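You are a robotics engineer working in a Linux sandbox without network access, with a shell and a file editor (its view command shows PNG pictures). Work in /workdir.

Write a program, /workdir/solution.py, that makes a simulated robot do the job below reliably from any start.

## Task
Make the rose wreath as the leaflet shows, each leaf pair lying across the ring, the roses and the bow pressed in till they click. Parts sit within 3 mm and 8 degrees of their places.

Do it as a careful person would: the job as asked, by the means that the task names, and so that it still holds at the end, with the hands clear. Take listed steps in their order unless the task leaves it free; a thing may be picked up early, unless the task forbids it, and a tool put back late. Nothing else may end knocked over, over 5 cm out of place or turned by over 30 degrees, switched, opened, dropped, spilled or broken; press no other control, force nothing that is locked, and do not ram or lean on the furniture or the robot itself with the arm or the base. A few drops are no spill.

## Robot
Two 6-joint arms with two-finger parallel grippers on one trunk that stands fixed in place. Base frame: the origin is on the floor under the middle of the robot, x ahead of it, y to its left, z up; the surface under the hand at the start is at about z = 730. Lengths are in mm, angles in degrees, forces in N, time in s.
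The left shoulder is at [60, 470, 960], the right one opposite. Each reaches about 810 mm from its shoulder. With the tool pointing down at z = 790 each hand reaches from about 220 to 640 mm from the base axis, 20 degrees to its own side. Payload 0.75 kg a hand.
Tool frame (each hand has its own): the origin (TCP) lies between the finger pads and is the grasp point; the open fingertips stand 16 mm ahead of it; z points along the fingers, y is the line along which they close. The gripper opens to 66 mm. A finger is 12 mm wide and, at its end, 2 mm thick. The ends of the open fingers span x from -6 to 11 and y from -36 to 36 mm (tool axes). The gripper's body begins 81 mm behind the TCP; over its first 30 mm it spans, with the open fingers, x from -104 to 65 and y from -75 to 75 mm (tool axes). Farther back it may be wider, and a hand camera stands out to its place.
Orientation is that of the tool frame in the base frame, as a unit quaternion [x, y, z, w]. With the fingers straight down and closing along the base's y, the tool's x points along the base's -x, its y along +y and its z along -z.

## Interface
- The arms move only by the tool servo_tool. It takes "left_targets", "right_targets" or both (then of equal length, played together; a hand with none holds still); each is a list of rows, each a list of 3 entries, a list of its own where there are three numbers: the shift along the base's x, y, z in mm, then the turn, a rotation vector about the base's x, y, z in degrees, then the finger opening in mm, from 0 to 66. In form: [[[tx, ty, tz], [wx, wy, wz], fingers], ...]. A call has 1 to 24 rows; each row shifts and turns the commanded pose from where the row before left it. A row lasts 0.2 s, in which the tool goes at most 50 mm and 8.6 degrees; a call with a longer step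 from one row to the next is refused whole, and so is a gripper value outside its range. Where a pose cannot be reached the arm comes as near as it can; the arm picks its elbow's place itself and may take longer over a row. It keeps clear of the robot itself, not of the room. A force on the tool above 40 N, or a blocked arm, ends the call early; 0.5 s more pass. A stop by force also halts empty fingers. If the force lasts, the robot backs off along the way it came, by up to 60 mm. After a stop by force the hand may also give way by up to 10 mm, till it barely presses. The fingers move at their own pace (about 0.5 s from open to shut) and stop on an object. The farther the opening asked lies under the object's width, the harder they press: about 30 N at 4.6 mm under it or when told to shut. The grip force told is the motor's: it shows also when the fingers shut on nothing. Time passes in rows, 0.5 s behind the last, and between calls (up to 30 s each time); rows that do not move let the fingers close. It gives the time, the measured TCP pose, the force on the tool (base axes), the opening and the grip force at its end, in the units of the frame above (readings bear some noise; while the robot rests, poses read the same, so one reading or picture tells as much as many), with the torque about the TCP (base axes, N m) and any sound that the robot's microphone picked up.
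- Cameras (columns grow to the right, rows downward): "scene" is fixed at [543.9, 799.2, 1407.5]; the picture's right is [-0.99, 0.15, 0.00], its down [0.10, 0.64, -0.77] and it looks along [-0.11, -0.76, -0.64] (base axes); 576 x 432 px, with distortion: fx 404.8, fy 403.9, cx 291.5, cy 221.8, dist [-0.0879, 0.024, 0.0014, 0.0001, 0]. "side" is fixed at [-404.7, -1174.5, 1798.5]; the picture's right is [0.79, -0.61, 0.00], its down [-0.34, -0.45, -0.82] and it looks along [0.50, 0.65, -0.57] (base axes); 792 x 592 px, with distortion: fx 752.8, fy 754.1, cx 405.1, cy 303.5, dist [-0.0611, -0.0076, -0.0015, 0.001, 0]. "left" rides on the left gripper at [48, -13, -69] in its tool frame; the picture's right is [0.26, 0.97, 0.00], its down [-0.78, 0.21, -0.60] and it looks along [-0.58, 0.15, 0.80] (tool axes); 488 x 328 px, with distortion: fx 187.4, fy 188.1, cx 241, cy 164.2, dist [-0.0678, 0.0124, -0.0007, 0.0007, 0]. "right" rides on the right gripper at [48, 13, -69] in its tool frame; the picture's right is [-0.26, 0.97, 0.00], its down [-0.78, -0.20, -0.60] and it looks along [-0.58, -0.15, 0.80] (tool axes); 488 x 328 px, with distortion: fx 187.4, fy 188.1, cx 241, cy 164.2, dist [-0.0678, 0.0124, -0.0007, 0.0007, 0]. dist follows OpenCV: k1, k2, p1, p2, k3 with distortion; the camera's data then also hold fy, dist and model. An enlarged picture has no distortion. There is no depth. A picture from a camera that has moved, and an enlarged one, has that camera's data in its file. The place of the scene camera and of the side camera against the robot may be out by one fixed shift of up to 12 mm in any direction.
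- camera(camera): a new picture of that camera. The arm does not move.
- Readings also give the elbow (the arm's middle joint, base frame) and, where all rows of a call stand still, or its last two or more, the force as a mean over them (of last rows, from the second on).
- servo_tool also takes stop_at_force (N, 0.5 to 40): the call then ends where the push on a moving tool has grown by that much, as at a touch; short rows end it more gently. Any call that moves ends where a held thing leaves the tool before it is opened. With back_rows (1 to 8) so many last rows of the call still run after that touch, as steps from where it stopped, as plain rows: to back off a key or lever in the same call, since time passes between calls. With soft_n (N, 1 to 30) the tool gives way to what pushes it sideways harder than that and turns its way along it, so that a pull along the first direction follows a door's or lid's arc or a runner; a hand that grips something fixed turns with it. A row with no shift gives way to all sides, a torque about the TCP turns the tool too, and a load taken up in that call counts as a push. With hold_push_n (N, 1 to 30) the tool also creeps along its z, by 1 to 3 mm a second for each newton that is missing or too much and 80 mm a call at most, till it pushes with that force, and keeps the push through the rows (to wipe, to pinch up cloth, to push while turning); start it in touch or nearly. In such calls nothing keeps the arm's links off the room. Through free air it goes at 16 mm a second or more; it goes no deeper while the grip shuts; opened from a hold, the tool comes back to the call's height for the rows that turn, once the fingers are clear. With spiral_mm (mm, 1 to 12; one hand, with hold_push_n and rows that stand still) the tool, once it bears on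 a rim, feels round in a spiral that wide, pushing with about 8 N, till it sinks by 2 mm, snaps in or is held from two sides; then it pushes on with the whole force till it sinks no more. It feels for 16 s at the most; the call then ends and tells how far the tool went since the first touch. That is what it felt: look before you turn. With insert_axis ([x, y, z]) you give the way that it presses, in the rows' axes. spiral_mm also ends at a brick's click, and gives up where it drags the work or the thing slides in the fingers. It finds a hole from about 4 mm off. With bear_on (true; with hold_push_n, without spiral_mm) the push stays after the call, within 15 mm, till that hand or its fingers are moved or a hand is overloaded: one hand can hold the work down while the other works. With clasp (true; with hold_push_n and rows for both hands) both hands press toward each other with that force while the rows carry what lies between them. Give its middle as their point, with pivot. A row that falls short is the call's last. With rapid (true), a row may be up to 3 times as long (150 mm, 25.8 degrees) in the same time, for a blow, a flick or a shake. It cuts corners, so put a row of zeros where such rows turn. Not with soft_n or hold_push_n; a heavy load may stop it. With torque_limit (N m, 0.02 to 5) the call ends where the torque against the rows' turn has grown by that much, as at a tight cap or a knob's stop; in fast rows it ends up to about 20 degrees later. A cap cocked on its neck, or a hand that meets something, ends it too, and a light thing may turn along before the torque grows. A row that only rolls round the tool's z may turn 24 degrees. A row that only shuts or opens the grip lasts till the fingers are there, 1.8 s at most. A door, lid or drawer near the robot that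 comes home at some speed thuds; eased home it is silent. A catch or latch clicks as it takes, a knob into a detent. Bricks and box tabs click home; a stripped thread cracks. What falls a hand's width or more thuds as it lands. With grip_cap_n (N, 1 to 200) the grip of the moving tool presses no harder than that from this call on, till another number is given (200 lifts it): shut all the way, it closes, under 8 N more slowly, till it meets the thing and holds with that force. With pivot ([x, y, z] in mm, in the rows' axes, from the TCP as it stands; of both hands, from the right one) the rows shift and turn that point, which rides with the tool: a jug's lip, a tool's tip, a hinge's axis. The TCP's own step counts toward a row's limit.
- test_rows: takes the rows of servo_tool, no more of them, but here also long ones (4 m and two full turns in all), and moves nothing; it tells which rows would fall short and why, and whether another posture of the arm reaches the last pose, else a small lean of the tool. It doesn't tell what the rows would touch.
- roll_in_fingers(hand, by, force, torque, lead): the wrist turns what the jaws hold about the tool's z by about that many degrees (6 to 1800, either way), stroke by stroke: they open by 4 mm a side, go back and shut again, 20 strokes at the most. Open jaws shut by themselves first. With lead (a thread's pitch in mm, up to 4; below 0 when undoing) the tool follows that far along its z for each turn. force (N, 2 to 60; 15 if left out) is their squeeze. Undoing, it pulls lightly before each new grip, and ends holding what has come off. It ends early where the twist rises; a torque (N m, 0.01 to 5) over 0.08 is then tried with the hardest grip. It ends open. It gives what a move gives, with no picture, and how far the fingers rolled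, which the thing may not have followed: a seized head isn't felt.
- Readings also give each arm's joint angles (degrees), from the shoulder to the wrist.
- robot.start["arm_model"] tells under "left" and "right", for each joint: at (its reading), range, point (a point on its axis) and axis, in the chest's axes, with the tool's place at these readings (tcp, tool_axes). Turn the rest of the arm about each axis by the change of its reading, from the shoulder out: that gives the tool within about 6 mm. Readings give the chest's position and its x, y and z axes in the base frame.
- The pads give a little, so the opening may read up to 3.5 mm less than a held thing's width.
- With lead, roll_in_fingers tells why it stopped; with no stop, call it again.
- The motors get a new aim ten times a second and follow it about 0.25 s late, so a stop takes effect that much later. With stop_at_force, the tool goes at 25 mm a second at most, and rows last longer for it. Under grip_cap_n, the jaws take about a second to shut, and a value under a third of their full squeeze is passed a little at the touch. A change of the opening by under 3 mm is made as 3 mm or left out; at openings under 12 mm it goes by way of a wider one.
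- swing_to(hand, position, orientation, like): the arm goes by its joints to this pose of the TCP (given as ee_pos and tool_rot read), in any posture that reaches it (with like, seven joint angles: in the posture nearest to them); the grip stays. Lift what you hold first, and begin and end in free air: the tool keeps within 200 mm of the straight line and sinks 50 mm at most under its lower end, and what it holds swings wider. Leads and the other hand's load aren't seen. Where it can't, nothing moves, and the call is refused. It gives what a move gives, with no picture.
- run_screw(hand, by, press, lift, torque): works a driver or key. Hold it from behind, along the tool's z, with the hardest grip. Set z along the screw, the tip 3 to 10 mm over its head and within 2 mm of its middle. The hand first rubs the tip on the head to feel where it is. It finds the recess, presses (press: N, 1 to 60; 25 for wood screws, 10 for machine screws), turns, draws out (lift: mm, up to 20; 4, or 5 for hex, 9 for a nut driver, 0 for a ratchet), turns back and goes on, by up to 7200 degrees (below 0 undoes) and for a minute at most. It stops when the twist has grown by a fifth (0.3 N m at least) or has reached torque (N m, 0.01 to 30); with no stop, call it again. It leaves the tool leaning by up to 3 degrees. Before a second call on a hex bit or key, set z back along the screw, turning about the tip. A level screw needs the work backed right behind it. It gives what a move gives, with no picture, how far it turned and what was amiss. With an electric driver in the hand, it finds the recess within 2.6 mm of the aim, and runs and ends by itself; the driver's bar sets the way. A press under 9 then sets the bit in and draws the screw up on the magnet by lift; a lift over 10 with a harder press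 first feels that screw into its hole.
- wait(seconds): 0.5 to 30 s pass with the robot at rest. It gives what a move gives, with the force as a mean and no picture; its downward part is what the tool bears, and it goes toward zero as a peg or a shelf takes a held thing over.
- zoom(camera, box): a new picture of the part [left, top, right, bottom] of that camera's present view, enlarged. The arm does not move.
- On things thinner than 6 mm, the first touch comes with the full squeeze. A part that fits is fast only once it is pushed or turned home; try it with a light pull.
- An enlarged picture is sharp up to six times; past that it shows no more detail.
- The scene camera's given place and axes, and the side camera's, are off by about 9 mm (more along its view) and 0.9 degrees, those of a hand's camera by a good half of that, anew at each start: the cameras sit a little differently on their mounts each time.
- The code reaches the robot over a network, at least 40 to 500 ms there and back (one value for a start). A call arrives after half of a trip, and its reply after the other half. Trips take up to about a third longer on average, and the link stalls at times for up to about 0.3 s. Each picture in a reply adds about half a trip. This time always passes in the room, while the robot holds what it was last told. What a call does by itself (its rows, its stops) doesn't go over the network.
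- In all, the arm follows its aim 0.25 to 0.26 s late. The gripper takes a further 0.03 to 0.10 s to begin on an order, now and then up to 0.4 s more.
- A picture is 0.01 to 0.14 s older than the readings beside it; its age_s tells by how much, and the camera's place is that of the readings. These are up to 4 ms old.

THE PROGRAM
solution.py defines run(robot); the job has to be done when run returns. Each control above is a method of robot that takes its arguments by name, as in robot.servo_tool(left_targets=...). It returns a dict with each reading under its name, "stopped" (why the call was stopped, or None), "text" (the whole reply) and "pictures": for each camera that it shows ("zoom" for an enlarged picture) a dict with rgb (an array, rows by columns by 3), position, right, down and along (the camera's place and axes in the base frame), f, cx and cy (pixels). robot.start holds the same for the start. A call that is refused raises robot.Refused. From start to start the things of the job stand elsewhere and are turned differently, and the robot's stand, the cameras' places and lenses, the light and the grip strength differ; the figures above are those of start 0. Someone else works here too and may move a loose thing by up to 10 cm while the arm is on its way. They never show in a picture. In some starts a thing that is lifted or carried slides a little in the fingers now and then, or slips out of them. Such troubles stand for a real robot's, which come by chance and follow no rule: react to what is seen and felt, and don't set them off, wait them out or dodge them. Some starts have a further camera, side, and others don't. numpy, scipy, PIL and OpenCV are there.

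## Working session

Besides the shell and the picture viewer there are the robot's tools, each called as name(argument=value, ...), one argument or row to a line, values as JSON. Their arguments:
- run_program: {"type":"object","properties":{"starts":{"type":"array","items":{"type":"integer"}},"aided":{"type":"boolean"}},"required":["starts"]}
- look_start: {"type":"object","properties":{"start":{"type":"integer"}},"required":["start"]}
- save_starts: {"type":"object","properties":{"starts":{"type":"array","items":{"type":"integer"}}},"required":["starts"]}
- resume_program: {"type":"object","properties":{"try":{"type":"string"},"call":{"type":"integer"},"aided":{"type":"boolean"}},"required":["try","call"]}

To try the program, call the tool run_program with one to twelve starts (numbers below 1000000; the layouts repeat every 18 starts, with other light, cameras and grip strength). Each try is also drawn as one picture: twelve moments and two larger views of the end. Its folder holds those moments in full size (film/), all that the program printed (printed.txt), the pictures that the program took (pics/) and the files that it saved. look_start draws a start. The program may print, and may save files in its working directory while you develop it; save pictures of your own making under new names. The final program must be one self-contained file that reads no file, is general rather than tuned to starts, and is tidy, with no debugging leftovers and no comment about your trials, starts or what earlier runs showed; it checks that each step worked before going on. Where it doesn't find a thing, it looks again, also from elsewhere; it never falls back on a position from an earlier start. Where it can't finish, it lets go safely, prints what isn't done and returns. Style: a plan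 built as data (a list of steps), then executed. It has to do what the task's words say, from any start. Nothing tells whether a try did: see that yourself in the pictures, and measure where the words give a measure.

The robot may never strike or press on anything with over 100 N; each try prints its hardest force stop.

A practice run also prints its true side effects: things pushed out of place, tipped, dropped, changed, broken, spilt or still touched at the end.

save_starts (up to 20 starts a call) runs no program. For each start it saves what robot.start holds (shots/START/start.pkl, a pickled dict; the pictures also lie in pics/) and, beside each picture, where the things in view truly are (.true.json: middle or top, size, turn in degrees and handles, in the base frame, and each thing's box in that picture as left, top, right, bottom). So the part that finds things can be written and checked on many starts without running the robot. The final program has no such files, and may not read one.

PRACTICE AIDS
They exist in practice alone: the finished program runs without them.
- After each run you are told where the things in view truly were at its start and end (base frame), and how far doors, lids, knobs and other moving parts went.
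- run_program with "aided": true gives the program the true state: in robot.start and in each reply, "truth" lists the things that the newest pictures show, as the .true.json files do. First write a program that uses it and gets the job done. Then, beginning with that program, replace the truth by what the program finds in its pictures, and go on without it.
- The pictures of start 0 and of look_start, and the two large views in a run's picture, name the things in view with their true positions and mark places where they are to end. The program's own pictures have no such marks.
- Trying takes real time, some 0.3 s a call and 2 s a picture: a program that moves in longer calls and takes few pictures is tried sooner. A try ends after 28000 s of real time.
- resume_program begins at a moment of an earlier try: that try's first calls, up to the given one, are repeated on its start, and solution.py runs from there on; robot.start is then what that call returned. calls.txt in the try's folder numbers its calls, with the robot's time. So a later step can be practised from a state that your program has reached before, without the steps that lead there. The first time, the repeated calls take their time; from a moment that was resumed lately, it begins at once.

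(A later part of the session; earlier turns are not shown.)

```bash
cd /workdir; cat src/30_arm.py src/45_bench.py src/50_setup.py
```

```text
# ---------------------------------------------------------------- the arms and their cameras

UPPER_ARM, FOREARM, HAND = 305.94, 300.0, 199.8
JOINT_RANGE = np.array([[-150, 150], [-60, 79], [14, 150], [-165, 165], [6, 121], [-168, 168]])
JOINT_PLAY, PLAY_BY_REACH = np.array([0.55, 0.45, 0.7, 0.2, 0.15, 0.45]), np.array([0, 0.002, 0, 0, 0, 0])
JOINT_SLACK = np.array([0.05, 0.07, 0.12, 0.1, 0.1, 0.3])
JOINT_SCATTER = np.array([0.05, 0.08, 0.2, 0.08, 0.2, 0.1])
JOINT_STIFFNESS = np.array([0.75, 4.6, 3.9, 0.3, 0.65, 0.18])  # N m for each degree
MOUNTS = {"left": Pose([47.8, -12.7, -69.3], turn([-31.13, -24.0, 72.39])),
          "right": Pose([47.8, 12.7, -69.3], turn([-25.68, -33.37, 100.79]))}
PICTURE = (488, 328)
WIDE_OPEN, TRAVEL_HEIGHT = 66.0, 845.0
# Along a finger: z, then the section's extent in x and its extent outward from the gap.
FINGER_SECTIONS = np.array([[16, -2.4, 7.3, 0, 1.8], [-19, -15.7, 14, 3.7, 17.7], [-25, -18, 16, 4.3, 20],
                            [-32, -20.6, 26, 5, 22], [-38, -23, 30, 5.7, 23], [-58, -26, 27, 6.5, 23]])


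class Setback(Exception):
    """A move or a check did not work out; the step may be tried afresh."""


class Link:
    """The robot's controls, with a count of the clicks that its microphone has picked up."""

    def __init__(self, robot):
        self.robot, self.start, self.clicks = robot, robot.start, 0

    def call(self, control, **arguments):
        reply = getattr(self.robot, control)(**arguments)
        self.clicks += any(line.startswith("heard") and "snap" in line for line in reply["text"].splitlines())
        return reply


def finger_section(z):
    return [np.interp(-z, -FINGER_SECTIONS[:, 0], FINGER_SECTIONS[:, i]) for i in range(1, 5)]


def finger_mesh(opening):
    patches = []
    for side in (1, -1):
        for heights, label in ((np.linspace(16, -19, 12), FINGER), (np.linspace(-19, -58, 10), KNUCKLE)):
            x0, x1, inner, outer = finger_section(heights)
            patch = np.stack([np.c_[x, side * (opening / 2 + y), heights]
                             for x, y in ((x0, inner), (x1, inner), (x1, outer), (x0, outer))], 1)
            patches.append((np.concatenate([np.tile(patch[0].mean(0), (1, 4, 1)), patch]), True, label))
    return Mesh(*patches)


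class View:
    """An undistorted picture of a hand camera, with the joint readings at which it was taken."""

    def __init__(self, arm, picture):
        self.arm, self.joints, self.opening = arm, arm.joints, arm.opening
        self.rgb, self.f, self.centre = picture["rgb"], picture["f"], np.array([picture["cx"], picture["cy"]])
        self.scores, self.finger_mask = {}, None
        self.camera = arm.pose(self.joints) @ arm.mount

    def pixels(self, points):
        return points[..., :2] / np.maximum(points[..., 2:], 1) * self.f + self.centre

    def project(self, world):
        return self.pixels(self.camera.local(world))

    def rays(self, pixels):
        flat = (np.asarray(pixels, float) - self.centre) / self.f
        return np.concatenate([flat, np.ones(flat.shape[:-1] + (1,))], -1) @ self.camera.R.T

    def on_level(self, pixels, z):
        rays = self.rays(pixels)
        return self.camera.p + rays * (z - self.camera.p[2]) / np.minimum(rays[..., 2:], -1e-3)

    def finger_pixels(self, tool, opening):
        fingers = finger_mesh(opening)
        numbers, _ = draw(self, self.camera.local(tool.place(fingers.vertices)), fingers.faces)
        return cv2.dilate((numbers > 0).astype(np.uint8), np.ones((9, 9))) > 0

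    @property
    def hidden(self):
        if self.finger_mask is None:
            self.finger_mask = self.finger_pixels(self.camera @ self.arm.mount.inverse(), self.opening)
        return self.finger_mask

    def hide_fingers(self, tool, opening):
        """Leaves out what the other hand's fingers cover."""
        self.finger_mask = self.hidden | self.finger_pixels(tool, opening)

    @property
    def balanced(self):
        """The picture white-balanced; a channel that is clipped is not dimmed."""
        if "rgb" not in self.scores:
            smooth = cv2.GaussianBlur(self.rgb.astype(np.float32), (0, 0), 0.8)
            clipped = ramp(smooth, 238, 254)
            self.scores["rgb"] = smooth * np.maximum(self.arm.colour_gain, 1.06 * clipped)
        return self.scores["rgb"]

    def score(self, label):
        if label not in self.scores:
            self.scores[label] = colour_score(self.balanced, label).astype(np.float32)
        return self.scores[label]

    def sample(self, image, world):
        """The image's values at world points (a grid or a list), and whether each is in sight."""
        local = self.camera.local(world)
        at = np.atleast_2d(self.pixels(local)).astype(np.float32)
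        at = at[None] if at.ndim == 2 else at
        seen = cv2.remap((~self.hidden).astype(np.uint8), at, None, cv2.INTER_NEAREST).reshape(local.shape[:-1])
        values = cv2.remap(image, at, None, cv2.INTER_LINEAR).reshape(local.shape[:-1] + image.shape[2:])
        return values, (seen > 0) & (local[..., 2] > 10)


class Errors:
    """What is amiss with an arm's readings: joint offsets, the place of its base and that of its tool."""

    SPREAD = np.array([1.5, 1, 1, 3, 3, 4] + [12, 12, 6, 0.25, 0.25] + [1, 1, 1.5, 0.4, 0.4])

    def __init__(self, shoulder, shares=np.zeros(16)):
        self.shares, values = shares, shares * self.SPREAD
        lean = turn([*values[9:11], 0])
        self.joints = values[:6]
        self.base = Pose(shoulder - lean @ shoulder + values[6:9], lean)
        self.tool = Pose(values[11:14], turn([*values[14:], 0]))


class Arm:
    """One arm: its calibrated kinematics, its moves and its camera.

    Joint values are those of the motors: waist, shoulder, elbow, forearm roll, wrist bend, tool roll.
    Poses are true ones, in the frame in which the ring was found.
    """

    def __init__(self, link, side):
        self.link, self.side = link, side
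        self.sign = 1 if side == "left" else -1
        self.shoulder = np.add(link.start["chest position"], link.start["arm_model"][side]["point"][1])
        self.mount, self.colour_gain = MOUNTS[side], np.ones(3, np.float32)
        self.errors = Errors(self.shoulder)
        self.read(link.start)
        self.command, self.grip = self.joints.copy(), WIDE_OPEN
        self.way, self.sag, self.sag_doubt, self.hangs_free = np.zeros(6), np.zeros(6), np.ones(6), False

    def forward(self, q):
        upper = about_z(q[0]) @ about_y(q[1])
        lower = upper @ about_y(q[2])
        R = lower @ about_z(q[3]) @ about_y(q[4]) @ about_z(q[5])
        return Pose(self.shoulder + UPPER_ARM * upper[:, 2] + FOREARM * lower[:, 2] + HAND * R[:, 2], R)

    def backward(self, pose):
        wrist = pose.p - HAND * pose.axis - self.shoulder
        cosine = (wrist @ wrist - UPPER_ARM ** 2 - FOREARM ** 2) / (2 * UPPER_ARM * FOREARM)
        elbow = np.arccos(np.clip(cosine, -1, 1))
        shoulder = (np.arctan2(np.hypot(*wrist[:2]), wrist[2])
                    - np.arctan2(FOREARM * np.sin(elbow), UPPER_ARM + FOREARM * np.cos(elbow)))
        waist, shoulder, elbow = heading(wrist), np.degrees(shoulder), np.degrees(elbow)
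        M = (about_z(waist) @ about_y(shoulder + elbow)).T @ pose.R
        return np.array([waist, shoulder, elbow, heading(M[:2, 2]), np.degrees(np.arccos(np.clip(M[2, 2], -1, 1))),
                         heading([-M[2, 0], M[2, 1]])])

    def pose(self, joints=None, errors=None):
        errors = errors or self.errors
        return errors.base @ self.forward((self.joints if joints is None else joints) + errors.joints) @ errors.tool

    def solve(self, pose):
        return self.backward(self.errors.base.inverse() @ pose @ self.errors.tool.inverse()) - self.errors.joints

    def margin(self, pose):
        """Degrees that the nearest joint has to spare at this pose; below zero it is out of reach."""
        q = self.solve(pose)
        return min((q - JOINT_RANGE[:, 0]).min(), (JOINT_RANGE[:, 1] - q).min())

    def read(self, reply):
        R = Rotation.from_quat(reply[self.side + "_tool_rot"]).as_matrix()
        self.joints = self.backward(Pose(reply[self.side + "_ee_pos"], R))
        self.opening = reply[self.side + "_grip_width"]
        self.force = np.array(reply[self.side + "_ft_force"])

    def look(self, box=(0, 0) + PICTURE):
        picture = self.link.call("zoom", camera=self.side, box=list(box))["pictures"]["zoom"]
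        R = Rotation.from_matrix(np.array([picture[k] for k in ("right", "down", "along")]).T).as_matrix()
        self.joints = self.backward(Pose(picture["position"], R) @ MOUNTS[self.side].inverse())
        return View(self, picture)

    def look_at(self, point, size):
        """An enlarged picture that spans size mm round the point."""
        local = (self.pose() @ self.mount).local(point)
        f, picture = self.link.start["pictures"][self.side]["f"], np.array(PICTURE)
        depth = max(local[2], 20)
        half = np.clip(size * f / depth * np.linalg.norm(local) / depth, 56, picture[1]) * picture / picture[1] / 2
        middle = np.clip(picture / 2 + local[:2] / depth * f, half, picture - half)
        return self.look([int(round(v)) for v in (*(middle - half), *(middle + half))])

    def viewpoint(self, point, distance, azimuth, tilt, gaze=15):
        """Tool pose from which the camera sees the point ahead of the fingers, gaze degrees off the tool's axis."""
        R = tool_axes(azimuth, tilt)
        sight = np.array([-np.sin(np.radians(gaze)), 0.1 * self.sign, np.cos(np.radians(gaze))])
        return Pose(point - R @ (self.mount.p + distance * sight), R)

    def azimuth(self, point):
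        return heading(point - self.shoulder)

    def run_rows(self, rows, **options):
        reply = self.link.call("servo_tool", **{self.side + "_targets": rows}, **options)
        self.read(reply)
        if reply["stopped"]:
            self.command, self.way, self.hangs_free = self.joints.copy(), np.zeros(6), False
        return reply

    def follow(self, path, **options):
        """Steps the command through a list of joint values. Gives the reason if the robot stopped early."""
        rows, before = [], self.forward(self.command)
        for q in path:
            after = self.forward(q)
            shift, spin = after.p - before.p, turn_of(after.R @ before.R.T)
            count = int(max(np.linalg.norm(shift) / 48, np.linalg.norm(spin) / 8.4)) + 1
            rows += [[list(shift / count), list(spin / count), self.grip]] * count
            before = after
        self.command = np.array(path[-1])
        for first in range(0, len(rows), 24):
            stopped = self.run_rows(rows[first:first + 24], **options)["stopped"]
            if stopped:
                return stopped
        return None

    def lead(self):
        """How far the command has to be ahead of the joints, for their sag and their play."""
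        reach = np.linalg.norm((self.forward(self.joints).p - self.shoulder)[:2])
        return self.sag + (JOINT_PLAY + PLAY_BY_REACH * reach) * self.way / 2

    def move(self, pose, pace=40.0, floor=None, touching=False):
        """Moves by the joints at pace mm a row; with floor, the TCP stays above it. Gives the reason for a stop."""
        if self.margin(pose) < -3:
            return "out of reach"
        if self.hangs_free:
            gain = self.sag_doubt / (self.sag_doubt + JOINT_SCATTER ** 2)
            self.sag = self.sag + gain * (self.command - self.joints - self.lead())
            self.sag_doubt = (1 - gain) * self.sag_doubt
        start, here = self.joints, self.pose()
        change = self.solve(pose) - start
        self.way = np.where(np.abs(change) > JOINT_SLACK, np.sign(change), self.way)
        self.sag_doubt = self.sag_doubt + 0.07 ** 2 + (0.02 * np.abs(change).max()) ** 2
        self.hangs_free = not touching
        length = max(np.linalg.norm(pose.p - here.p), 5.5 * np.linalg.norm(turn_of(pose.R @ here.R.T)),
                     4.5 * np.abs(change).max())
        count = int(length / pace) + 1
        shares = np.r_[np.arange(1, count) / count, 1 - 0.4 / count, 1 - 0.12 / count, 1]
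        path = [start + share * change for share in shares]
        if floor is not None:
            for i, q in enumerate(path[:-1]):
                passing = self.pose(q)
                raised = passing.shifted(UP * max(min(floor, here.p[2], pose.p[2]) - passing.p[2], 0))
                if self.margin(raised) > -8:
                    path[i] = self.solve(raised)
        return self.follow([q + self.lead() for q in path])

    def bear(self, pose, point, force):
        """Pushes with a point of the tool, which is held up at this pose, by setting the soft joints beyond it."""
        q = self.solve(pose)
        levers = np.array([self.pose(q + step).place(point) - self.pose(q).place(point) for step in np.eye(6) / 100])
        goal = q + self.lead() + np.degrees(levers / 10) @ force / JOINT_STIFFNESS
        self.hangs_free = False
        return self.follow([self.command + share * (goal - self.command) for share in (0.25, 0.5, 0.75, 1, 1)])

    def relax(self):
        """Takes the command back to where the arm is, so that it neither pushes nor creeps on."""
        self.way, self.hangs_free = np.zeros(6), False
        self.follow([self.joints + self.sag])

    def travel(self, pose, pace=40.0):
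        """Goes to the pose over the top of everything on the table."""
        here = self.pose()
        if here.p[2] < TRAVEL_HEIGHT - 20 and np.linalg.norm((here.p - pose.p)[:2]) > 15:
            self.move(here.shifted((TRAVEL_HEIGHT - here.p[2]) * UP), pace=20)
        stopped = self.move(pose.shifted(max(TRAVEL_HEIGHT - pose.p[2], 0) * UP), pace, floor=TRAVEL_HEIGHT)
        if pose.p[2] < TRAVEL_HEIGHT and not stopped:
            stopped = self.move(pose, pace=15)
        if stopped:
            raise Setback(f"the {self.side} arm did not get there: {stopped}")

    def set_grip(self, opening, rows=1, **options):
        self.grip = float(opening)
        self.run_rows([[[0, 0, 0], [0, 0, 0], self.grip]] * rows, **options)
# ---------------------------------------------------------------- room for the hands

# In the ring's frame: x from, x to, y from, y to, top.
FIXTURES = ((-167, 157, -402, 402, BOARD_TOP), (-136, 82, -240, -210, RING_TOP), (-136, 20, -355, -325, RING_TOP),
            (-121, 81, 260, 290, RING_TOP), (-121, 81, 340, 370, RING_TOP), (-121, -89, 184, 216, RING_TOP))
LEAFLET_FOOT, LEAFLET_HALF_WIDTH, LEAFLET_RISE = 165.0, 230.0, 1.73
PARTS_TOP = 779.0
PLATFORM_FRONT, PLATFORM_TOP = 195.0, 838.0


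class Relief:
    """Heights over a level grid, to tell how far a hand stays above things."""

    def __init__(self, frame, half, step, floor):
        self.frame, self.half, self.step = frame, np.array(half), step
        self.x, self.y = np.meshgrid(*(np.arange(-h, h + step / 2, step) for h in half), indexing="ij")
        self.heights = np.full(self.x.shape, floor, np.float32)

    def cells(self, points):
        at = np.round((self.frame.local(points)[..., :2] + self.half) / self.step).astype(int)
        return tuple(np.moveaxis(np.clip(at, 0, np.array(self.heights.shape) - 1), -1, 0))

    def add(self, points):
        np.maximum.at(self.heights, self.cells(points), points[:, 2])

    def widen(self, margin):
        size = 2 * round(margin / self.step) + 1
        self.heights = cv2.dilate(self.heights, cv2.getStructuringElement(cv2.MORPH_ELLIPSE, (size, size)))
        return self

    def gap(self, points):
        return float((points[..., 2] - self.heights[self.cells(points)]).min())


def bench_relief(ring, things=()):
    """The table, the board with its holders, the ring, the leaflet, the robot's platform and other things."""
    relief = Relief(ring, (400, 700), 2.0, TABLE_TOP)
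    x, y, heights = relief.x, relief.y, relief.heights
    for x0, x1, y0, y1, top in FIXTURES:
        heights[(x0 <= x) & (x <= x1) & (y0 <= y) & (y <= y1)] = top
    heights[np.abs(np.hypot(x, y) - HOLE_CIRCLE) <= RING_RADII[1] - HOLE_CIRCLE] = RING_TOP
    leaflet = (x > LEAFLET_FOOT) & (np.abs(y) < LEAFLET_HALF_WIDTH)
    heights[leaflet] = np.minimum(TABLE_TOP + LEAFLET_RISE * (x[leaflet] - LEAFLET_FOOT + 5), 1005)
    heights[ring.place(np.stack([x, y, 0 * x], -1))[..., 0] < PLATFORM_FRONT] = PLATFORM_TOP
    for points in things:
        relief.add(points)
    return relief.widen(4)


@lru_cache(maxsize=None)
def hand_points(opening=WIDE_OPEN):
    """Points of the fingers' sweep, the gripper's body, the camera and the wrist, in the tool's frame."""
    points = []
    for z in (16, 13, 10, 6, 1, -5, -12, -19, -38, -58):
        x0, x1, inner, outer = finger_section(z)
        across = np.linspace(inner, opening / 2 + outer, 6)
        points.append(grid(np.linspace(x0, x1, 4), np.r_[-across, across], [z]))
    body = grid(np.linspace(-104, 65, 14), np.linspace(-75, 75, 13), [-81])
    rims = grid([-104, 65], np.linspace(-75, 75, 13), [-96, -111])
    camera = grid([30, 48, 64], np.linspace(-32, 32, 6), [-60])
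    wrist = [55 * circle(12) + z * UP for z in (-150, -210)]
    return np.vstack([*points, body, rims, camera, *wrist])


def in_sight(relief, camera, point):
    """Whether nothing stands between the camera and the neighbourhood of the point."""
    length = np.linalg.norm(camera - point)
    return relief.gap(point + np.arange(70, length, 4)[:, None] * (camera - point) / length) > 4


def vantage(arm, relief, point, distance, swing, tilt):
    """A pose in reach and clear of things from which the camera sees the point, as near as may be to the one asked."""
    options = sorted(((more_tilt, farther, share) for more_tilt in (0, -12, 10, -24, 20, 30, 40) for farther in (0, 40, 90, 160)
                      for share in (1, 0.5, 0)), key=lambda option: abs(option[0]) / 10 + option[1] / 30 + 3 * (1 - option[2]))
    for more_tilt, farther, share in options:
        pose = arm.viewpoint(point, distance + farther, arm.azimuth(point) + share * swing, tilt + more_tilt)
        if (arm.margin(pose) > 5 and pose.p[2] > PARTS_TOP + 40 and relief.gap(pose.place(hand_points())) > 20
                and in_sight(relief, (pose @ arm.mount).p, point)):
            return pose
    raise Setback(f"the {arm.side} hand has no place from which to look at {np.round(point)}")


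RING_AREA = np.array([470.0, 0.0, RING_TOP])
CALIBRATION_VIEWS = ((230, 0, 15), (210, -55, 25), (215, 60, 5), (200, 25, 42), (260, -25, -8), (190, 85, 28),
                     (200, -85, 10), (300, 0, 35))
FINGER_BOX = (104, 30, 384, 218)


def park(arm):
    rest = Pose([260, 400 * arm.sign, 980], tool_axes(-20 * arm.sign, 0))
    if np.linalg.norm(arm.pose().p - rest.p) > 60:
        arm.travel(rest)


def glimpse_ring(arm, area):
    """A picture of the ring and its middle, or None."""
    for ahead, aside in ((0, 0), (70, 0), (-70, 0), (0, 110), (0, -110)):
        point = area + [ahead, aside, 0]
        poses = (arm.viewpoint(point, 380, 0.5 * arm.azimuth(point), tilt) for tilt in (15, 22, 30, 38))
        pose = next((pose for pose in poses if arm.margin(pose) > 4), None)
        if pose is None:
            continue
        arm.travel(pose)
        view = arm.look()
        centre, contrast = match_band(view, FOAM, area, RING_RADII, 14, 240, 4)
        if contrast > 0.4:
            balance_colours(view, centre)
            return arm.look_at(centre, 340), centre
    return None


def locate_ring(arms):
    glimpses = []
    for arm in arms:
        glimpses.append(glimpse_ring(arm, RING_AREA))
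        park(arm)
    if None in glimpses:
        raise Setback("the ring is not to be seen")
    yaw = loop_heading(glimpses)
    return Pose(np.mean([centre for _, centre in glimpses], axis=0), about_z(yaw if abs(yaw) > 10 else 0))


def calibrate(arm, ring):
    """Fits the camera's mount to the fingers, and the arm's errors to the ring's eyelets seen from many sides."""
    views, finger_views = [], []
    for distance, swing, tilt in CALIBRATION_VIEWS:
        for nearer in (0, 40, 80, 120):
            azimuth = arm.azimuth(ring.p)
            pose = arm.viewpoint(ring.p - nearer * circle(1, azimuth)[0], distance, azimuth + swing, tilt)
            pose = pose.shifted(max(865 - pose.p[2], 0) * UP)
            if arm.margin(pose) > 4 and ring.local(pose.p)[0] < 60:
                arm.move(pose, floor=880)
                finger_views.append(arm.look(FINGER_BOX))
                views.append(arm.look_at(ring.p, 250))
                break
    park(arm)
    finger_views.append(arm.look(FINGER_BOX))
    if calibrate_mount(arm, finger_views) < 0.3:
        raise Setback(f"the {arm.side} camera does not make out its fingers")
    holes = ring.place(HOLE_CIRCLE * circle(HOLE_COUNT))
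    for search in (None, 5):
        sightings = []
        for view in views:
            view.camera, view.finger_mask = arm.pose(view.joints) @ arm.mount, None
            eyelets = register_ring(view, ring) if search is None else sight_eyelets(view, holes, search)
            if len(eyelets) >= 3:
                sightings.append((view, eyelets))
        if len(sightings) < 3 or calibrate_joints(arm, sightings) > 1.5:
            raise Setback(f"the {arm.side} camera does not make out the ring's eyelets")


def track_ring(arm, ring):
    """The ring's pose by a fresh look at its free eyelets, in case it has been moved."""
    glimpse = glimpse_ring(arm, ring.p)
    eyelets = register_ring(glimpse[0], Pose(glimpse[1], ring.R)) if glimpse else []
    if len(eyelets) < 3:
        return ring
    model = np.array([(hole - glimpse[1])[:2] @ [1, 1j] for hole, _ in eyelets])
    seen = np.array([glimpse[0].on_level(pixel, RING_TOP)[:2] @ [1, 1j] for _, pixel in eyelets])
    spin = np.exp(1j * np.angle(np.vdot(model - model.mean(), seen - seen.mean())))
    middle = seen.mean() - spin * model.mean()
    if np.abs(middle + spin * model - seen).max() > 3 or np.abs(model + ring.p[:2] @ [1, 1j] - seen).mean() < 6:
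        return ring
    return Pose([middle.real, middle.imag, RING_TOP], about_z(np.angle(spin, deg=True)) @ ring.R)
```

```bash
cd /workdir; cat src/60_finding.py src/70_planning.py
```

```text
# ---------------------------------------------------------------- finding the loose parts

SIGHT_LEVEL, MOSAIC_STEP = 757.0, 2.0
USUAL_AREA = {LEAF: 1200, PINK_ROSE: 1600, RED_ROSE: 1600, BOW: 2400}


@dataclass(eq=False)
class Sighting:
    """A patch of a part's colour on the table: its points, at the height of the part's top."""

    kind: Kind
    footprint: np.ndarray

    @property
    def point(self):
        return np.r_[self.footprint.mean(0)[:2], SIGHT_LEVEL]

    @property
    def share(self):
        return len(self.footprint) * MOSAIC_STEP ** 2 / USUAL_AREA[self.kind]


def colour_mosaics(views, world, off_ring):
    """For each kind, how much these points look like it, each in the view that sees it most steeply."""
    mosaics, steepest = np.zeros((len(KINDS),) + off_ring.shape, np.float32), np.full(off_ring.shape, 0.45)
    for view in views:
        values = np.array([view.sample(view.score(kind.colours[0]), world)[0] for kind in KINDS])
        buds, seen = view.sample(view.score(BUD), world)
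        values[KINDS.index(LEAF)] = np.maximum(values[KINDS.index(LEAF)], off_ring * buds)
        steepness = seen * (view.camera.p[2] - SIGHT_LEVEL) / np.linalg.norm(world - view.camera.p, axis=-1)
        mosaics, steepest = np.where(steepness > steepest, values, mosaics), np.maximum(steepest, steepness)
    return mosaics


def spot_parts(views, ring, seated):
    """The patches that may be loose parts."""
    x, y = np.meshgrid(np.arange(-240, 260, MOSAIC_STEP), np.arange(-570, 570, MOSAIC_STEP), indexing="ij")
    world = ring.place(np.stack([x, y, 0 * x + SIGHT_LEVEL - ring.p[2]], -1))
    searched = ((x < LEAFLET_FOOT) | (np.abs(y) > LEAFLET_HALF_WIDTH + 15)) & (world[..., 0] > PLATFORM_FRONT + 20)
    mosaics = colour_mosaics(views, world, np.abs(np.hypot(x, y) - HOLE_CIRCLE) > 34)
    prevailing = np.argmax([cv2.GaussianBlur(mosaic, (0, 0), 4) * (0.7 if kind is PINK_ROSE else 1)
                            for kind, mosaic in zip(KINDS, mosaics)], axis=0)
    loop = ring.place(grid(np.arange(122, 146, 3), np.arange(-12, 13, 3), [0]))
    sightings = []
    for index, kind in enumerate(KINDS):
        alike = ROSES if kind in ROSES else (kind,)
        free = np.ones(x.shape, np.uint8)
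        for points in [pose.place(kind.mesh.vertices) for other, pose in seated if other in alike] + [loop] * (kind in ROSES):
            free[tuple(np.round((ring.local(points)[:, :2] - [x[0, 0], y[0, 0]]) / MOSAIC_STEP).astype(int).T)] = 0
        mask = cv2.erode(free, np.ones((13, 13))) * ((mosaics[index] > 0.5) & (prevailing == index) & searched)
        mask = cv2.morphologyEx(mask, cv2.MORPH_OPEN, np.ones((2, 2)))
        count, numbers = cv2.connectedComponents(cv2.dilate(mask, cv2.getStructuringElement(cv2.MORPH_ELLIPSE, (11, 11))))
        rise = PARTS_TOP - 6 * (kind is LEAF) - SIGHT_LEVEL
        sightings += [Sighting(kind, world[(numbers == number) & (mask > 0)] + rise * UP) for number in range(1, count)]
    return [sighting for sighting in sightings if 0.12 < sighting.share < 3.5]


def postures(kind):
    """Rotations in which a part may be found."""
    for tilt, bearing in kind.rests:
        for yaw in range(0, kind.symmetry if tilt % 180 == 0 else 360, 20):
            yield about_z(yaw) @ leaning(tilt, bearing)


def silhouette(view, kind, pose):
    numbers, _ = draw(view, view.camera.local(pose.place(kind.mesh.vertices)), kind.mesh.faces)
    return np.r_[False, np.isin(kind.mesh.labels, kind.colours)][numbers].astype(np.float32)


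def evidence(view, kind):
    """For each pixel from 1 (the part's colour) to -1 (something else); 0 behind the fingers."""
    return (2 * np.max([view.score(label) for label in kind.colours], axis=0) - 1) * ~view.hidden


def has_own_colour(kind, pose, views):
    """Whether the part's colour prevails over those of the other kinds inside its outline."""
    amounts = [sum((silhouette(view, kind, pose) * evidence(view, other)).sum() for view in views) for other in KINDS]
    return KINDS[np.argmax(amounts)] is kind


def recognise(kind, point, views):
    """The pose of the part that the views show near the point, and the share of its outline found."""
    def coarse(image):
        return cv2.resize(image.astype(np.float32), None, fx=0.25, fy=0.25, interpolation=cv2.INTER_AREA)

    search = 20
    signs = [evidence(view, kind) for view in views]
    padded = [np.pad(coarse(sign), search) for sign in signs]
    guesses = []
    for R in postures(kind):
        total, rays = 0, []
        for view, image in zip(views, padded):
            match = cv2.matchTemplate(image, coarse(silhouette(view, kind, Pose(point - R @ kind.middle, R))), cv2.TM_CCORR)
            _, best, _, at = cv2.minMaxLoc(match)
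            total += best
            rays.append(view.rays(view.project(point) + 4 * (np.array(at) - search)))
        origins = [view.camera.p for view in views]
        middle = nearest_point(origins, rays)
        miss = max(np.linalg.norm(np.cross(middle - o, ray)) / np.linalg.norm(ray) for o, ray in zip(origins, rays))
        if miss < 8 and TABLE_TOP < middle[2] < PARTS_TOP + 10:
            guesses.append((total, Pose(middle - R @ kind.middle, R)))
    fits = []
    for _, guess in sorted(guesses, key=lambda pair: -pair[0])[:8]:
        pose, found = refine_pose(kind, guess, views, 5, 6, 12, (14, 10, 6, 4, 3))
        fits.append((pose, found, sum((silhouette(view, kind, pose) * sign).sum() for view, sign in zip(views, signs))))
    if not fits:
        return None, 0.0
    fullest = max(max(cover for _, _, cover in fits), 1)
    return max(fits, key=lambda fit: fit[1] + fit[2] / fullest)[:2]


def survey_views(arm, ring, aside):
    """Pictures of the arm's side of the table; aside moves the viewpoints for a second look."""
    views, relief = [], bench_relief(ring)
    for ahead in (110, -20, -150):
        point = ring.place([ahead + aside / 4, (320 + aside) * arm.sign, 0])
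        arm.travel(vantage(arm, relief, point, 320, -arm.azimuth(point), 0))
        views.append(arm.look())
    return views


def measure(arm, relief, kind, point):
    """Looks at a part from two sides; gives its pose, or None."""
    views = []
    arm.grip = WIDE_OPEN
    for swing, tilt in ((30, 25), (-30, 5)):
        arm.travel(vantage(arm, relief, point, 165, swing, tilt))
        views.append(arm.look_at(point, 130))
    pose, found = recognise(kind, point, views)
    return pose if found > 0.5 and has_own_colour(kind, pose, views) else None


# ---------------------------------------------------------------- choosing grasps, places and lookouts

PINCH_POINT, FINGERTIP = np.array([2.0, 0.0, 11.0]), np.array([2.5, 0.0, 16.0])
STEM_LENGTH, RELEASE_PLAY = 13.0, 9.0


@dataclass(eq=False)
class Grasp:
    """The tool's pose in a part's frame: as it comes in, and once the fingers have closed."""

    cost: float
    pinch: Pinch
    open: Pose
    closed: Pose


@dataclass(eq=False)
class Place:
    """Where a part is to go: its pose there, and the hole's number if it is one."""

    pose: Pose
    hole: int = None
    cost: float = 0.0


@dataclass(eq=False)
class Route:
    """Which arm takes a part how, and where to."""

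    cost: float
    arm: Arm
    grasp: Grasp
    place: Place = None


def cheapest_first(options):
    return sorted((option for option in options if option.cost < np.inf), key=lambda option: option.cost)


def dearer(places, cost):
    return [Place(place.pose, place.hole, place.cost + cost) for place in places]


def fingers_meet(points, narrowest, widest, margin):
    """Whether the fingers, between two openings, come within the margin of any of these points of the tool's frame."""
    x, y, z = points.T
    x0, x1, inner, outer = finger_section(z)
    return np.any((z < 16 + margin) & (x0 - margin < x) & (x < x1 + margin)
                  & (narrowest / 2 + inner - margin < np.abs(y)) & (np.abs(y) < widest / 2 + outer + margin))


def pinch_grasps(kind, pinch):
    """The ways to pinch a part so without the fingers meeting the rest of it."""
    frail = kind.mesh.surface[np.linalg.norm(kind.mesh.surface[:, :2], axis=1) > pinch.width / 2 + 1]
    fits = sorted((abs(height - pinch.heights[0]) / 4 + (1.5 - margin) / 2, height, margin)
                  for height in pinch.heights for margin in (1.5, 1.0, 0.4))
    for spin, pitch in grid(pinch.spins, pinch.pitches):
        R = tool_axes(spin, pitch)
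        for cost, height, margin in fits:
            closed = Pose(height * UP - R @ PINCH_POINT, R)
            if not fingers_meet(closed.local(frail), pinch.narrowest, pinch.opening, margin):
                cost += pinch.cost + 0.5 * (kind is LEAF) * np.sin(np.radians(spin)) ** 2
                for roll in pinch.rolls:
                    rolled = closed.nudged(np.r_[0, 0, 0, roll * circle(1, spin)[0]], PINCH_POINT)
                    yield Grasp(cost + (roll / 12) ** 2, pinch, rolled, closed)
                break


@lru_cache(maxsize=None)
def grasps(kind):
    return [grasp for pinch in kind.pinches for grasp in pinch_grasps(kind, pinch)]


def strain(arm, relief, tool, opening):
    """How hard it is for the arm to work at this pose: 0 is easy, infinity impossible."""
    lean = np.degrees(np.arccos(np.clip(-tool.axis[2], -1, 1)))
    margin = arm.margin(tool) if lean < 65 else 0
    if margin > 0:
        margin = min(margin, arm.margin(tool.backed(45)) + 2, arm.margin(tool.shifted(60 * UP)) + 2)
    if margin <= 0:
        return np.inf
    gap = relief.gap(tool.place(hand_points(opening)))
    if gap < (-2 if tool.p[2] > RING_TOP + 15 else 1):
        return np.inf
    return ((max(16 - margin, 0) / 10) ** 2 + max(3 - margin, 0) + (max(8 - gap, 0) / 6) ** 2 + max(2 - gap, 0) / 2
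            + (lean / 35) ** 2)


def best_place(arm, relief, pinch, tool, places, limit=np.inf):
    """The cost and the place to which the arm can best bring a part; tool is the hand's pose in the part's frame."""
    best = limit, None
    for place in cheapest_first(places):
        if place.cost >= best[0]:
            break
        cost = place.cost + strain(arm, relief, (place.pose @ tool).shifted(2 * UP), pinch.width + RELEASE_PLAY)
        if cost < best[0]:
            best = cost, place
    return best


def ways_to_pick(arms, relief, kind, pose):
    """Routes, as yet without a place, for each way to take the part at this pose."""
    return cheapest_first(Route(grasp.cost + strain(arm, relief, pose @ grasp.open, grasp.pinch.opening), arm, grasp)
                          for arm in arms if np.linalg.norm(pose.p - arm.shoulder) < 820 for grasp in grasps(kind))


def best_route(picks, relief, places, limit):
    """The easiest way to take a part to one of the places, if there is one under the cost limit."""
    best, least = None, min((place.cost for place in places), default=np.inf)
    for pick in picks:
        if pick.cost + least >= limit:
            break
        more, place = best_place(pick.arm, relief, pick.grasp.pinch, pick.grasp.closed, places, limit - pick.cost)
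        if place is not None:
            best, limit = Route(pick.cost + more, pick.arm, pick.grasp, place), pick.cost + more
    return best


def hole_mouth(ring, hole):
    return ring.place(HOLE_CIRCLE * circle(HOLE_COUNT)[hole])


def seats(ring, kind, hole):
    foot = hole_mouth(ring, hole) - STEM_LENGTH * UP
    return [Place(Pose(foot, ring.R @ about_z(hole * 360 / HOLE_COUNT + spin)), hole) for spin in kind.turns]


def free_spot(arms, relief, ring):
    """The free spot of the board that both arms reach best."""
    spots = ring.place(grid(np.arange(-135, 136, 15), np.arange(-200, 201, 10), [BOARD_TOP - RING_TOP]))
    room = cv2.distanceTransform((relief.heights <= BOARD_TOP).astype(np.uint8), cv2.DIST_L2, 3) * relief.step
    far = np.max([np.linalg.norm((spots - arm.shoulder)[:, :2], axis=1) for arm in arms], axis=0)
    cramped = np.maximum(54 - room[relief.cells(spots)], 0) + np.maximum(PLATFORM_FRONT + 130 - spots[:, 0], 0) / 4
    return spots[np.argmin(far + 6 * cramped)]


def resting(kind, spot, R):
    """The pose of a part that is turned so and touches the board with its middle over the spot."""
    return Pose(spot - (R @ kind.middle) * [1, 1, 0] - (kind.mesh.vertices @ R[2]).min() * UP, R)


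def stopovers(arms, relief, kind, spot, goals):
    """Ways to rest a part on the spot; each costs what it then takes to bring the part to one of the goals."""
    endings = cheapest_first(Route(grasp.cost + best_place(arm, relief, grasp.pinch, grasp.closed, goals)[0], arm, grasp)
                             for arm in arms for grasp in grasps(kind))

    def onward(pose):
        best = 14.0
        for ending in endings:
            if ending.cost >= best:
                break
            best = min(best, ending.cost + strain(ending.arm, relief, pose @ ending.grasp.open, ending.grasp.pinch.opening))
        return best

    places = []
    for tilt, bearing, risk in kind.stops:
        poses = [resting(kind, spot, about_z(yaw) @ leaning(tilt, bearing)) for yaw in range(0, 360, 20)]
        costs = np.array([onward(pose) for pose in poses])
        costs = risk + 0.6 * costs + 0.2 * (np.roll(costs, 1) + np.roll(costs, -1))
        places += [Place(pose @ Pose(R=about_z(spin)), cost=cost) for pose, cost in zip(poses, costs)
                   for spin in range(0, 360 if tilt else 1, kind.symmetry)]
    return places


def lying_places(spot, kind, pose):
    """Ways to let a part topple onto the spot, best from little height and not upside down."""
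    places, across = [], np.cross(pose.axis, UP) + 1e-6 * pose.R[:, 0]
    for righting, yaw in grid(np.arange(0, pose.tilt + 1, 20), np.arange(0, 360, 30)):
        lying = resting(kind, spot, about_z(yaw) @ turn(righting * across / np.linalg.norm(across)) @ pose.R)
        places += [Place(lying.shifted(drop * UP), cost=max(lying.tilt - 65, 0) / 10 + drop / 8) for drop in (1, 8, 25)]
    return places


def pressing_pose(arm, relief, point):
    """An upright and easy pose in which the fingertips bear on the point, and the point of the tool that does."""
    options = []
    for lean in range(0, 55, 3):
        R = tool_axes(arm.azimuth(point), lean)
        edge = FINGERTIP + [min(lean / 2.3, 4.8), 0, 0]
        tool = Pose(point - R @ edge, R)
        margin = min(arm.margin(tool), arm.margin(tool.backed(30)) + 2)
        if margin > 1 and relief.gap(tool.place(hand_points(8.0))) > -3:
            options.append((lean / 30 + (max(13 - margin, 0) / 8) ** 2, lean, tool, edge))
    if not options:
        raise Setback(f"the {arm.side} hand cannot press at {np.round(point)}")
    return min(options)[2:]


def lookout(observer, relief, tool, part, point, things):
    """A pose from which the observer sees the point under a part that the other hand, at this tool pose, holds.

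    part and things are points that may be in the way.
    """
    hand = tool.place(hand_points())
    others, blockers = cKDTree(hand), np.vstack([hand, part, *things]) - point
    best = (np.inf, None)
    for swing, elevation, distance in grid(np.arange(-75, 76, 15), (30, 24, 36, 42), (330, 380, 440, 520)):
        azimuth = observer.azimuth(point) + swing
        pose = observer.viewpoint(point, distance, azimuth, 60 - elevation, gaze=30)
        sight = (pose @ observer.mount).p - point
        sight /= np.linalg.norm(sight)
        cost = distance / 200 + abs(elevation - 30) / 20 + (swing / 80) ** 2 + 0.6 * abs(sight @ tool.R[:, 0])
        if cost >= best[0] or observer.margin(pose) < 5:
            continue
        own = pose.place(hand_points())
        along = blockers @ sight
        clear = np.linalg.norm(blockers - along[:, None] * sight, axis=1)[along > 8].min()
        cost += max(9 - clear, 0) / 2
        if (cost < best[0] and relief.gap(own) > 22 and in_sight(relief, (pose @ observer.mount).p, point)
                and others.query(own[::3])[0].min() > 55):
            best = (cost, pose)
    if best[1] is None:
        raise Setback(f"the {observer.side} hand has no place from which to watch")
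    return best[1]
```

```bash
cd /workdir; cat src/80_handling.py
```

```text
# ---------------------------------------------------------------- taking, setting and pressing a part

PECK_LEADS = (0, 0, 0, 1.2, -1.2, 0, 0, 2, -2, 0, 1, -1, 0, 2.8, -2.8, 0, 1.5, -1.5)
PRESS_FORCES, PRESS_LEADS = (5, 10, 14, 17, 20, 23, 27), (0, 2, -1.5, 3.5, 0, 1, -3, 2.5)


def settle(arm, tool, tolerance, pace=8.0, tries=5):
    """Moves till the fingertips are within the tolerance of where this tool pose has them."""
    for _ in range(tries):
        if arm.move(tool, pace):
            raise Setback(f"the {arm.side} hand was stopped on its way")
        miss = np.linalg.norm(arm.pose().place(FINGERTIP) - tool.place(FINGERTIP))
        if miss < tolerance:
            return
    if miss > tolerance + 2.5:
        raise Setback(f"the {arm.side} hand stays {miss:.0f} mm off its aim")


class Hold:
    """A part in the fingers: its pose in the tool's frame, and how much more the foam is squashed than they tell.

    offset leads from where the holding arm reckons the part to where the other arm's camera sees it.
    """

    def __init__(self, arm, kind, pinch, held):
        self.arm, self.kind, self.pinch, self.held = arm, kind, pinch, held
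        self.squash, self.offset, self.depth_doubt = 0.0, np.zeros(3), 2.5

    @property
    def pose(self):
        return (self.arm.pose() @ self.held).shifted(self.offset)

    @property
    def filled(self):
        return self.arm.opening > 0.25 * self.pinch.width

    def tool_for(self, pose):
        return pose.shifted(-self.offset) @ self.held.inverse()

    def shape(self, held, squash):
        points, middle = held.place(self.kind.mesh.vertices), held.place(self.kind.middle)
        points[:, 1] = middle[1] + (points[:, 1] - middle[1]) * (min((self.arm.opening + 1.5) / self.pinch.width, 1) - squash)
        return points

    def fit(self, own, side, guess, slack):
        tool, middle = self.arm.pose(), self.kind.middle

        def offset(x):
            return self.offset if side is None else self.offset + side.camera.R @ x[7:]

        def place(x, view):
            points = self.shape(guess.nudged(x, middle), self.squash + x[6] / 20)
            return self.arm.mount.local(points) if view is own else view.camera.local(tool.place(points) + offset(x))

        spread = np.r_[slack * np.array([2, 1, 2, 3, 6, 3]), 2, [] if side is None else [2.5, 2.5, self.depth_doubt]]
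        x, found = fit_outline([own] if side is None else [own, side], self.kind.mesh, self.kind.colours + (STEM,),
                               place, spread, (24, 16, 10, 6, 4, 3))
        return found, guess.nudged(x, middle), self.squash + x[6] / 20, offset(x)

    def sight(self, side=None, guesses=()):
        """Measures the part afresh in the hand's own camera, and in a view from the side if there is one."""
        own = self.arm.look_at((self.arm.pose() @ self.held).place(self.kind.middle), 100)
        if side is not None:
            side.hide_fingers(self.arm.pose().shifted(self.offset), self.arm.opening)
        fits = [self.fit(own, side, guess, 1.0) for guess in (self.held, *guesses)]
        if max(fit[0] for fit in fits) < 0.6:
            slips = ([0, 0, 6, 0, 0, 0], [6, 0, 0, 0, 0, 0], [-6, 0, 0, 0, 0, 0], [0, 0, 0, 0, 22, 0], [0, 0, 0, 0, -22, 0])
            fits += [self.fit(own, side, self.held.nudged(np.array(slip), self.kind.middle), 2.0) for slip in slips]
        found, held, squash, offset = max(fits, key=lambda fit: fit[0])
        if found < 0.35 or not self.filled:
            raise Setback(f"the {self.kind.name} is not in the fingers as it should be")
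        self.held, self.squash, self.offset = held, squash, offset
        if side is not None:
            self.depth_doubt = 0.2

    def bring(self, goal, height, pace=4.0, touching=False):
        """Moves the stem's tip to this height over the goal; the hand only turns if the part is clearly askew."""
        goal, here = goal.shifted(height * UP), self.pose
        if touching or np.linalg.norm(turn_of(goal.R @ here.R.T)) < 2:
            goal = Pose(goal.p, here.R)
        stopped = self.arm.move(self.tool_for(goal), pace, touching=touching)
        if stopped:
            raise Setback(f"the {self.kind.name} could not be brought to its place: {stopped}")

    def twist(self, degrees, sink=0.0):
        """Turns the part round the upright through its stem's tip, and lowers it."""
        here = self.pose
        self.arm.move(self.tool_for(Pose(here.p - sink * UP, about_z(degrees) @ here.R)), 2.5, touching=True)

    def release(self):
        """Opens the fingers by degrees, so that the part can settle between them, and draws the hand back."""
        openings = self.pinch.width + np.array([1.5, 1.5, 1.5, 5, 5, RELEASE_PLAY])
        self.arm.relax()
        self.arm.grip = float(openings[-1])
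        self.arm.run_rows([[[0, 0, 0], [0, 0, 0], float(opening)] for opening in openings])
        self.arm.move(self.arm.pose().backed(32), pace=6)


def grip(route, kind, pose):
    """Closes the fingers on the part at this pose, after a last look at it."""
    arm, pinch, tool = route.arm, route.grasp.pinch, route.grasp.open
    arm.grip = pinch.opening
    arm.travel((pose @ tool).backed(55))
    settle(arm, (pose @ tool).backed(24), 3.0)
    pose, found = refine_pose(kind, pose, [arm.look_at(pose.place(kind.middle), 115)], 3, 1.5, 3)
    if found < 0.45:
        raise Setback(f"the {kind.name} is no longer where it was seen")
    settle(arm, (pose @ tool).backed(7), 2.0, pace=5)
    settle(arm, pose @ tool, 1.5, pace=4)
    arm.set_grip(0, rows=8, grip_cap_n=pinch.force)
    hold = Hold(arm, kind, pinch, arm.pose().inverse() @ pose)
    if not hold.filled or (kind in ROSES and arm.opening < 0.55 * pinch.width):
        hold.release()
        raise Setback(f"the {kind.name} got away from the closing fingers")
    return hold


def feed_stem(hold, observer, goal):
    """Feeds the stem into the hole in light pecks, each aimed by the observer's camera.

    goal is the part's pose with its tip in the hole's mouth; gives it as the observer has seen it.
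    The camera tells distance least well, so a peck that lands on the ring corrects it, and later pecks vary it.
    """
    hold.bring(goal, 11, pace=8)
    trend = np.zeros(3)
    for peck, lead in enumerate(PECK_LEADS):
        side = observer.look_at(goal.p + 12 * UP, 85)
        eyelet = find_eyelet(side, goal.p, 5 if peck else 12)
        if eyelet is not None:
            goal = Pose(side.on_level(eyelet, RING_TOP), goal.R)
        elif peck == 0:
            raise Setback("the hole is not where it was")
        aim = goal.shifted(lead * circle(1, heading(goal.p - side.camera.p))[0])
        hold.sight(side)
        if np.linalg.norm((hold.pose.p - aim.p)[:2]) > 2 or np.linalg.norm(turn_of(aim.R @ hold.pose.R.T)) > 3:
            hold.bring(aim, 6)
        sunk = -np.inf
        for depth in (4.5, 7.5, 10.5, 13):
            hold.bring(aim.shifted(-trend), -depth, pace=2.5, touching=True)
            side = observer.look_at(goal.p + 12 * UP, 85)
            hold.sight(side)
            before, sunk = sunk, RING_TOP - hold.pose.p[2]
            if sunk > 3.8:
                return goal
            aside = np.linalg.norm((hold.pose.p - aim.p)[:2])
            if sunk < before + 0.4 or sunk < 0.4 and (aside > 1.3 or hold.arm.force[2] > 3.5):
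                break
        trend = np.clip(trend + 0.4 * (hold.pose.p - aim.p) * [1, 1, 0], -1.5, 1.5)
        correction = side.on_level(side.project(hold.pose.p), RING_TOP + 0.3) - hold.pose.p
        hold.offset = hold.offset + 0.6 * correction / max(np.linalg.norm(correction) / 2, 1)
        hold.bring(goal, 7)
    raise Setback(f"the stem of the {hold.kind.name} does not find the hole")


def plumb(hold, observer, pose):
    """Holds the part upright just over the pose, by the observer's camera."""
    hold.bring(pose, 10, pace=8)
    for height in (5, 4):
        hold.sight(observer.look_at(pose.p + 16 * UP, 90))
        hold.bring(pose, height)


def press(arm, relief, kind, pose, lead):
    """Presses straight down on a part's top with the fingertips, harder and harder till it clicks. Tells if it did.

    lead moves the fingertips so many mm away from the arm's base.
    """
    tool, edge = pressing_pose(arm, relief, pose.place(kind.crown))
    arm.grip = kind.pinches[0].opening
    if angle_between(arm.pose().axis, tool.axis) > 25 or np.linalg.norm(arm.pose().p - tool.p) > 60:
        arm.travel(tool.backed(30))
    settle(arm, tool.backed(22), 3.0)
    pose, found = refine_pose(kind, pose, [arm.look_at(pose.place(kind.middle), 115)], (3, 3, 1.5), 1.5, 4)
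    if found < 0.4:
        raise Setback(f"the {kind.name} is no longer where it was set")
    top, heard = pose.place(kind.crown) + lead * circle(1, arm.azimuth(pose.p))[0], arm.link.clicks
    tool, against = tool.shifted(top - tool.place(edge)), np.zeros(3)
    arm.grip = 8.0
    settle(arm, tool.shifted(7 * UP), 1.5, pace=4)
    arm.move(tool, pace=3, touching=True)
    for force in PRESS_FORCES if kind.clicks else (3,):
        drift = arm.pose().place(edge) - top
        against = np.clip(against - drift * [0.8, 0.8, 0], -8, 8)
        if drift[2] < -8 or arm.bear(tool.shifted(against + drift * UP), edge, -force * UP) or arm.link.clicks > heard:
            break
    arm.bear(tool, edge, 0 * UP)
    arm.move(tool.shifted(6 * UP), pace=4, touching=True)
    arm.grip = kind.pinches[0].opening
    arm.move(tool.shifted(12 * UP).backed(18), pace=8)
    return arm.link.clicks > heard
```

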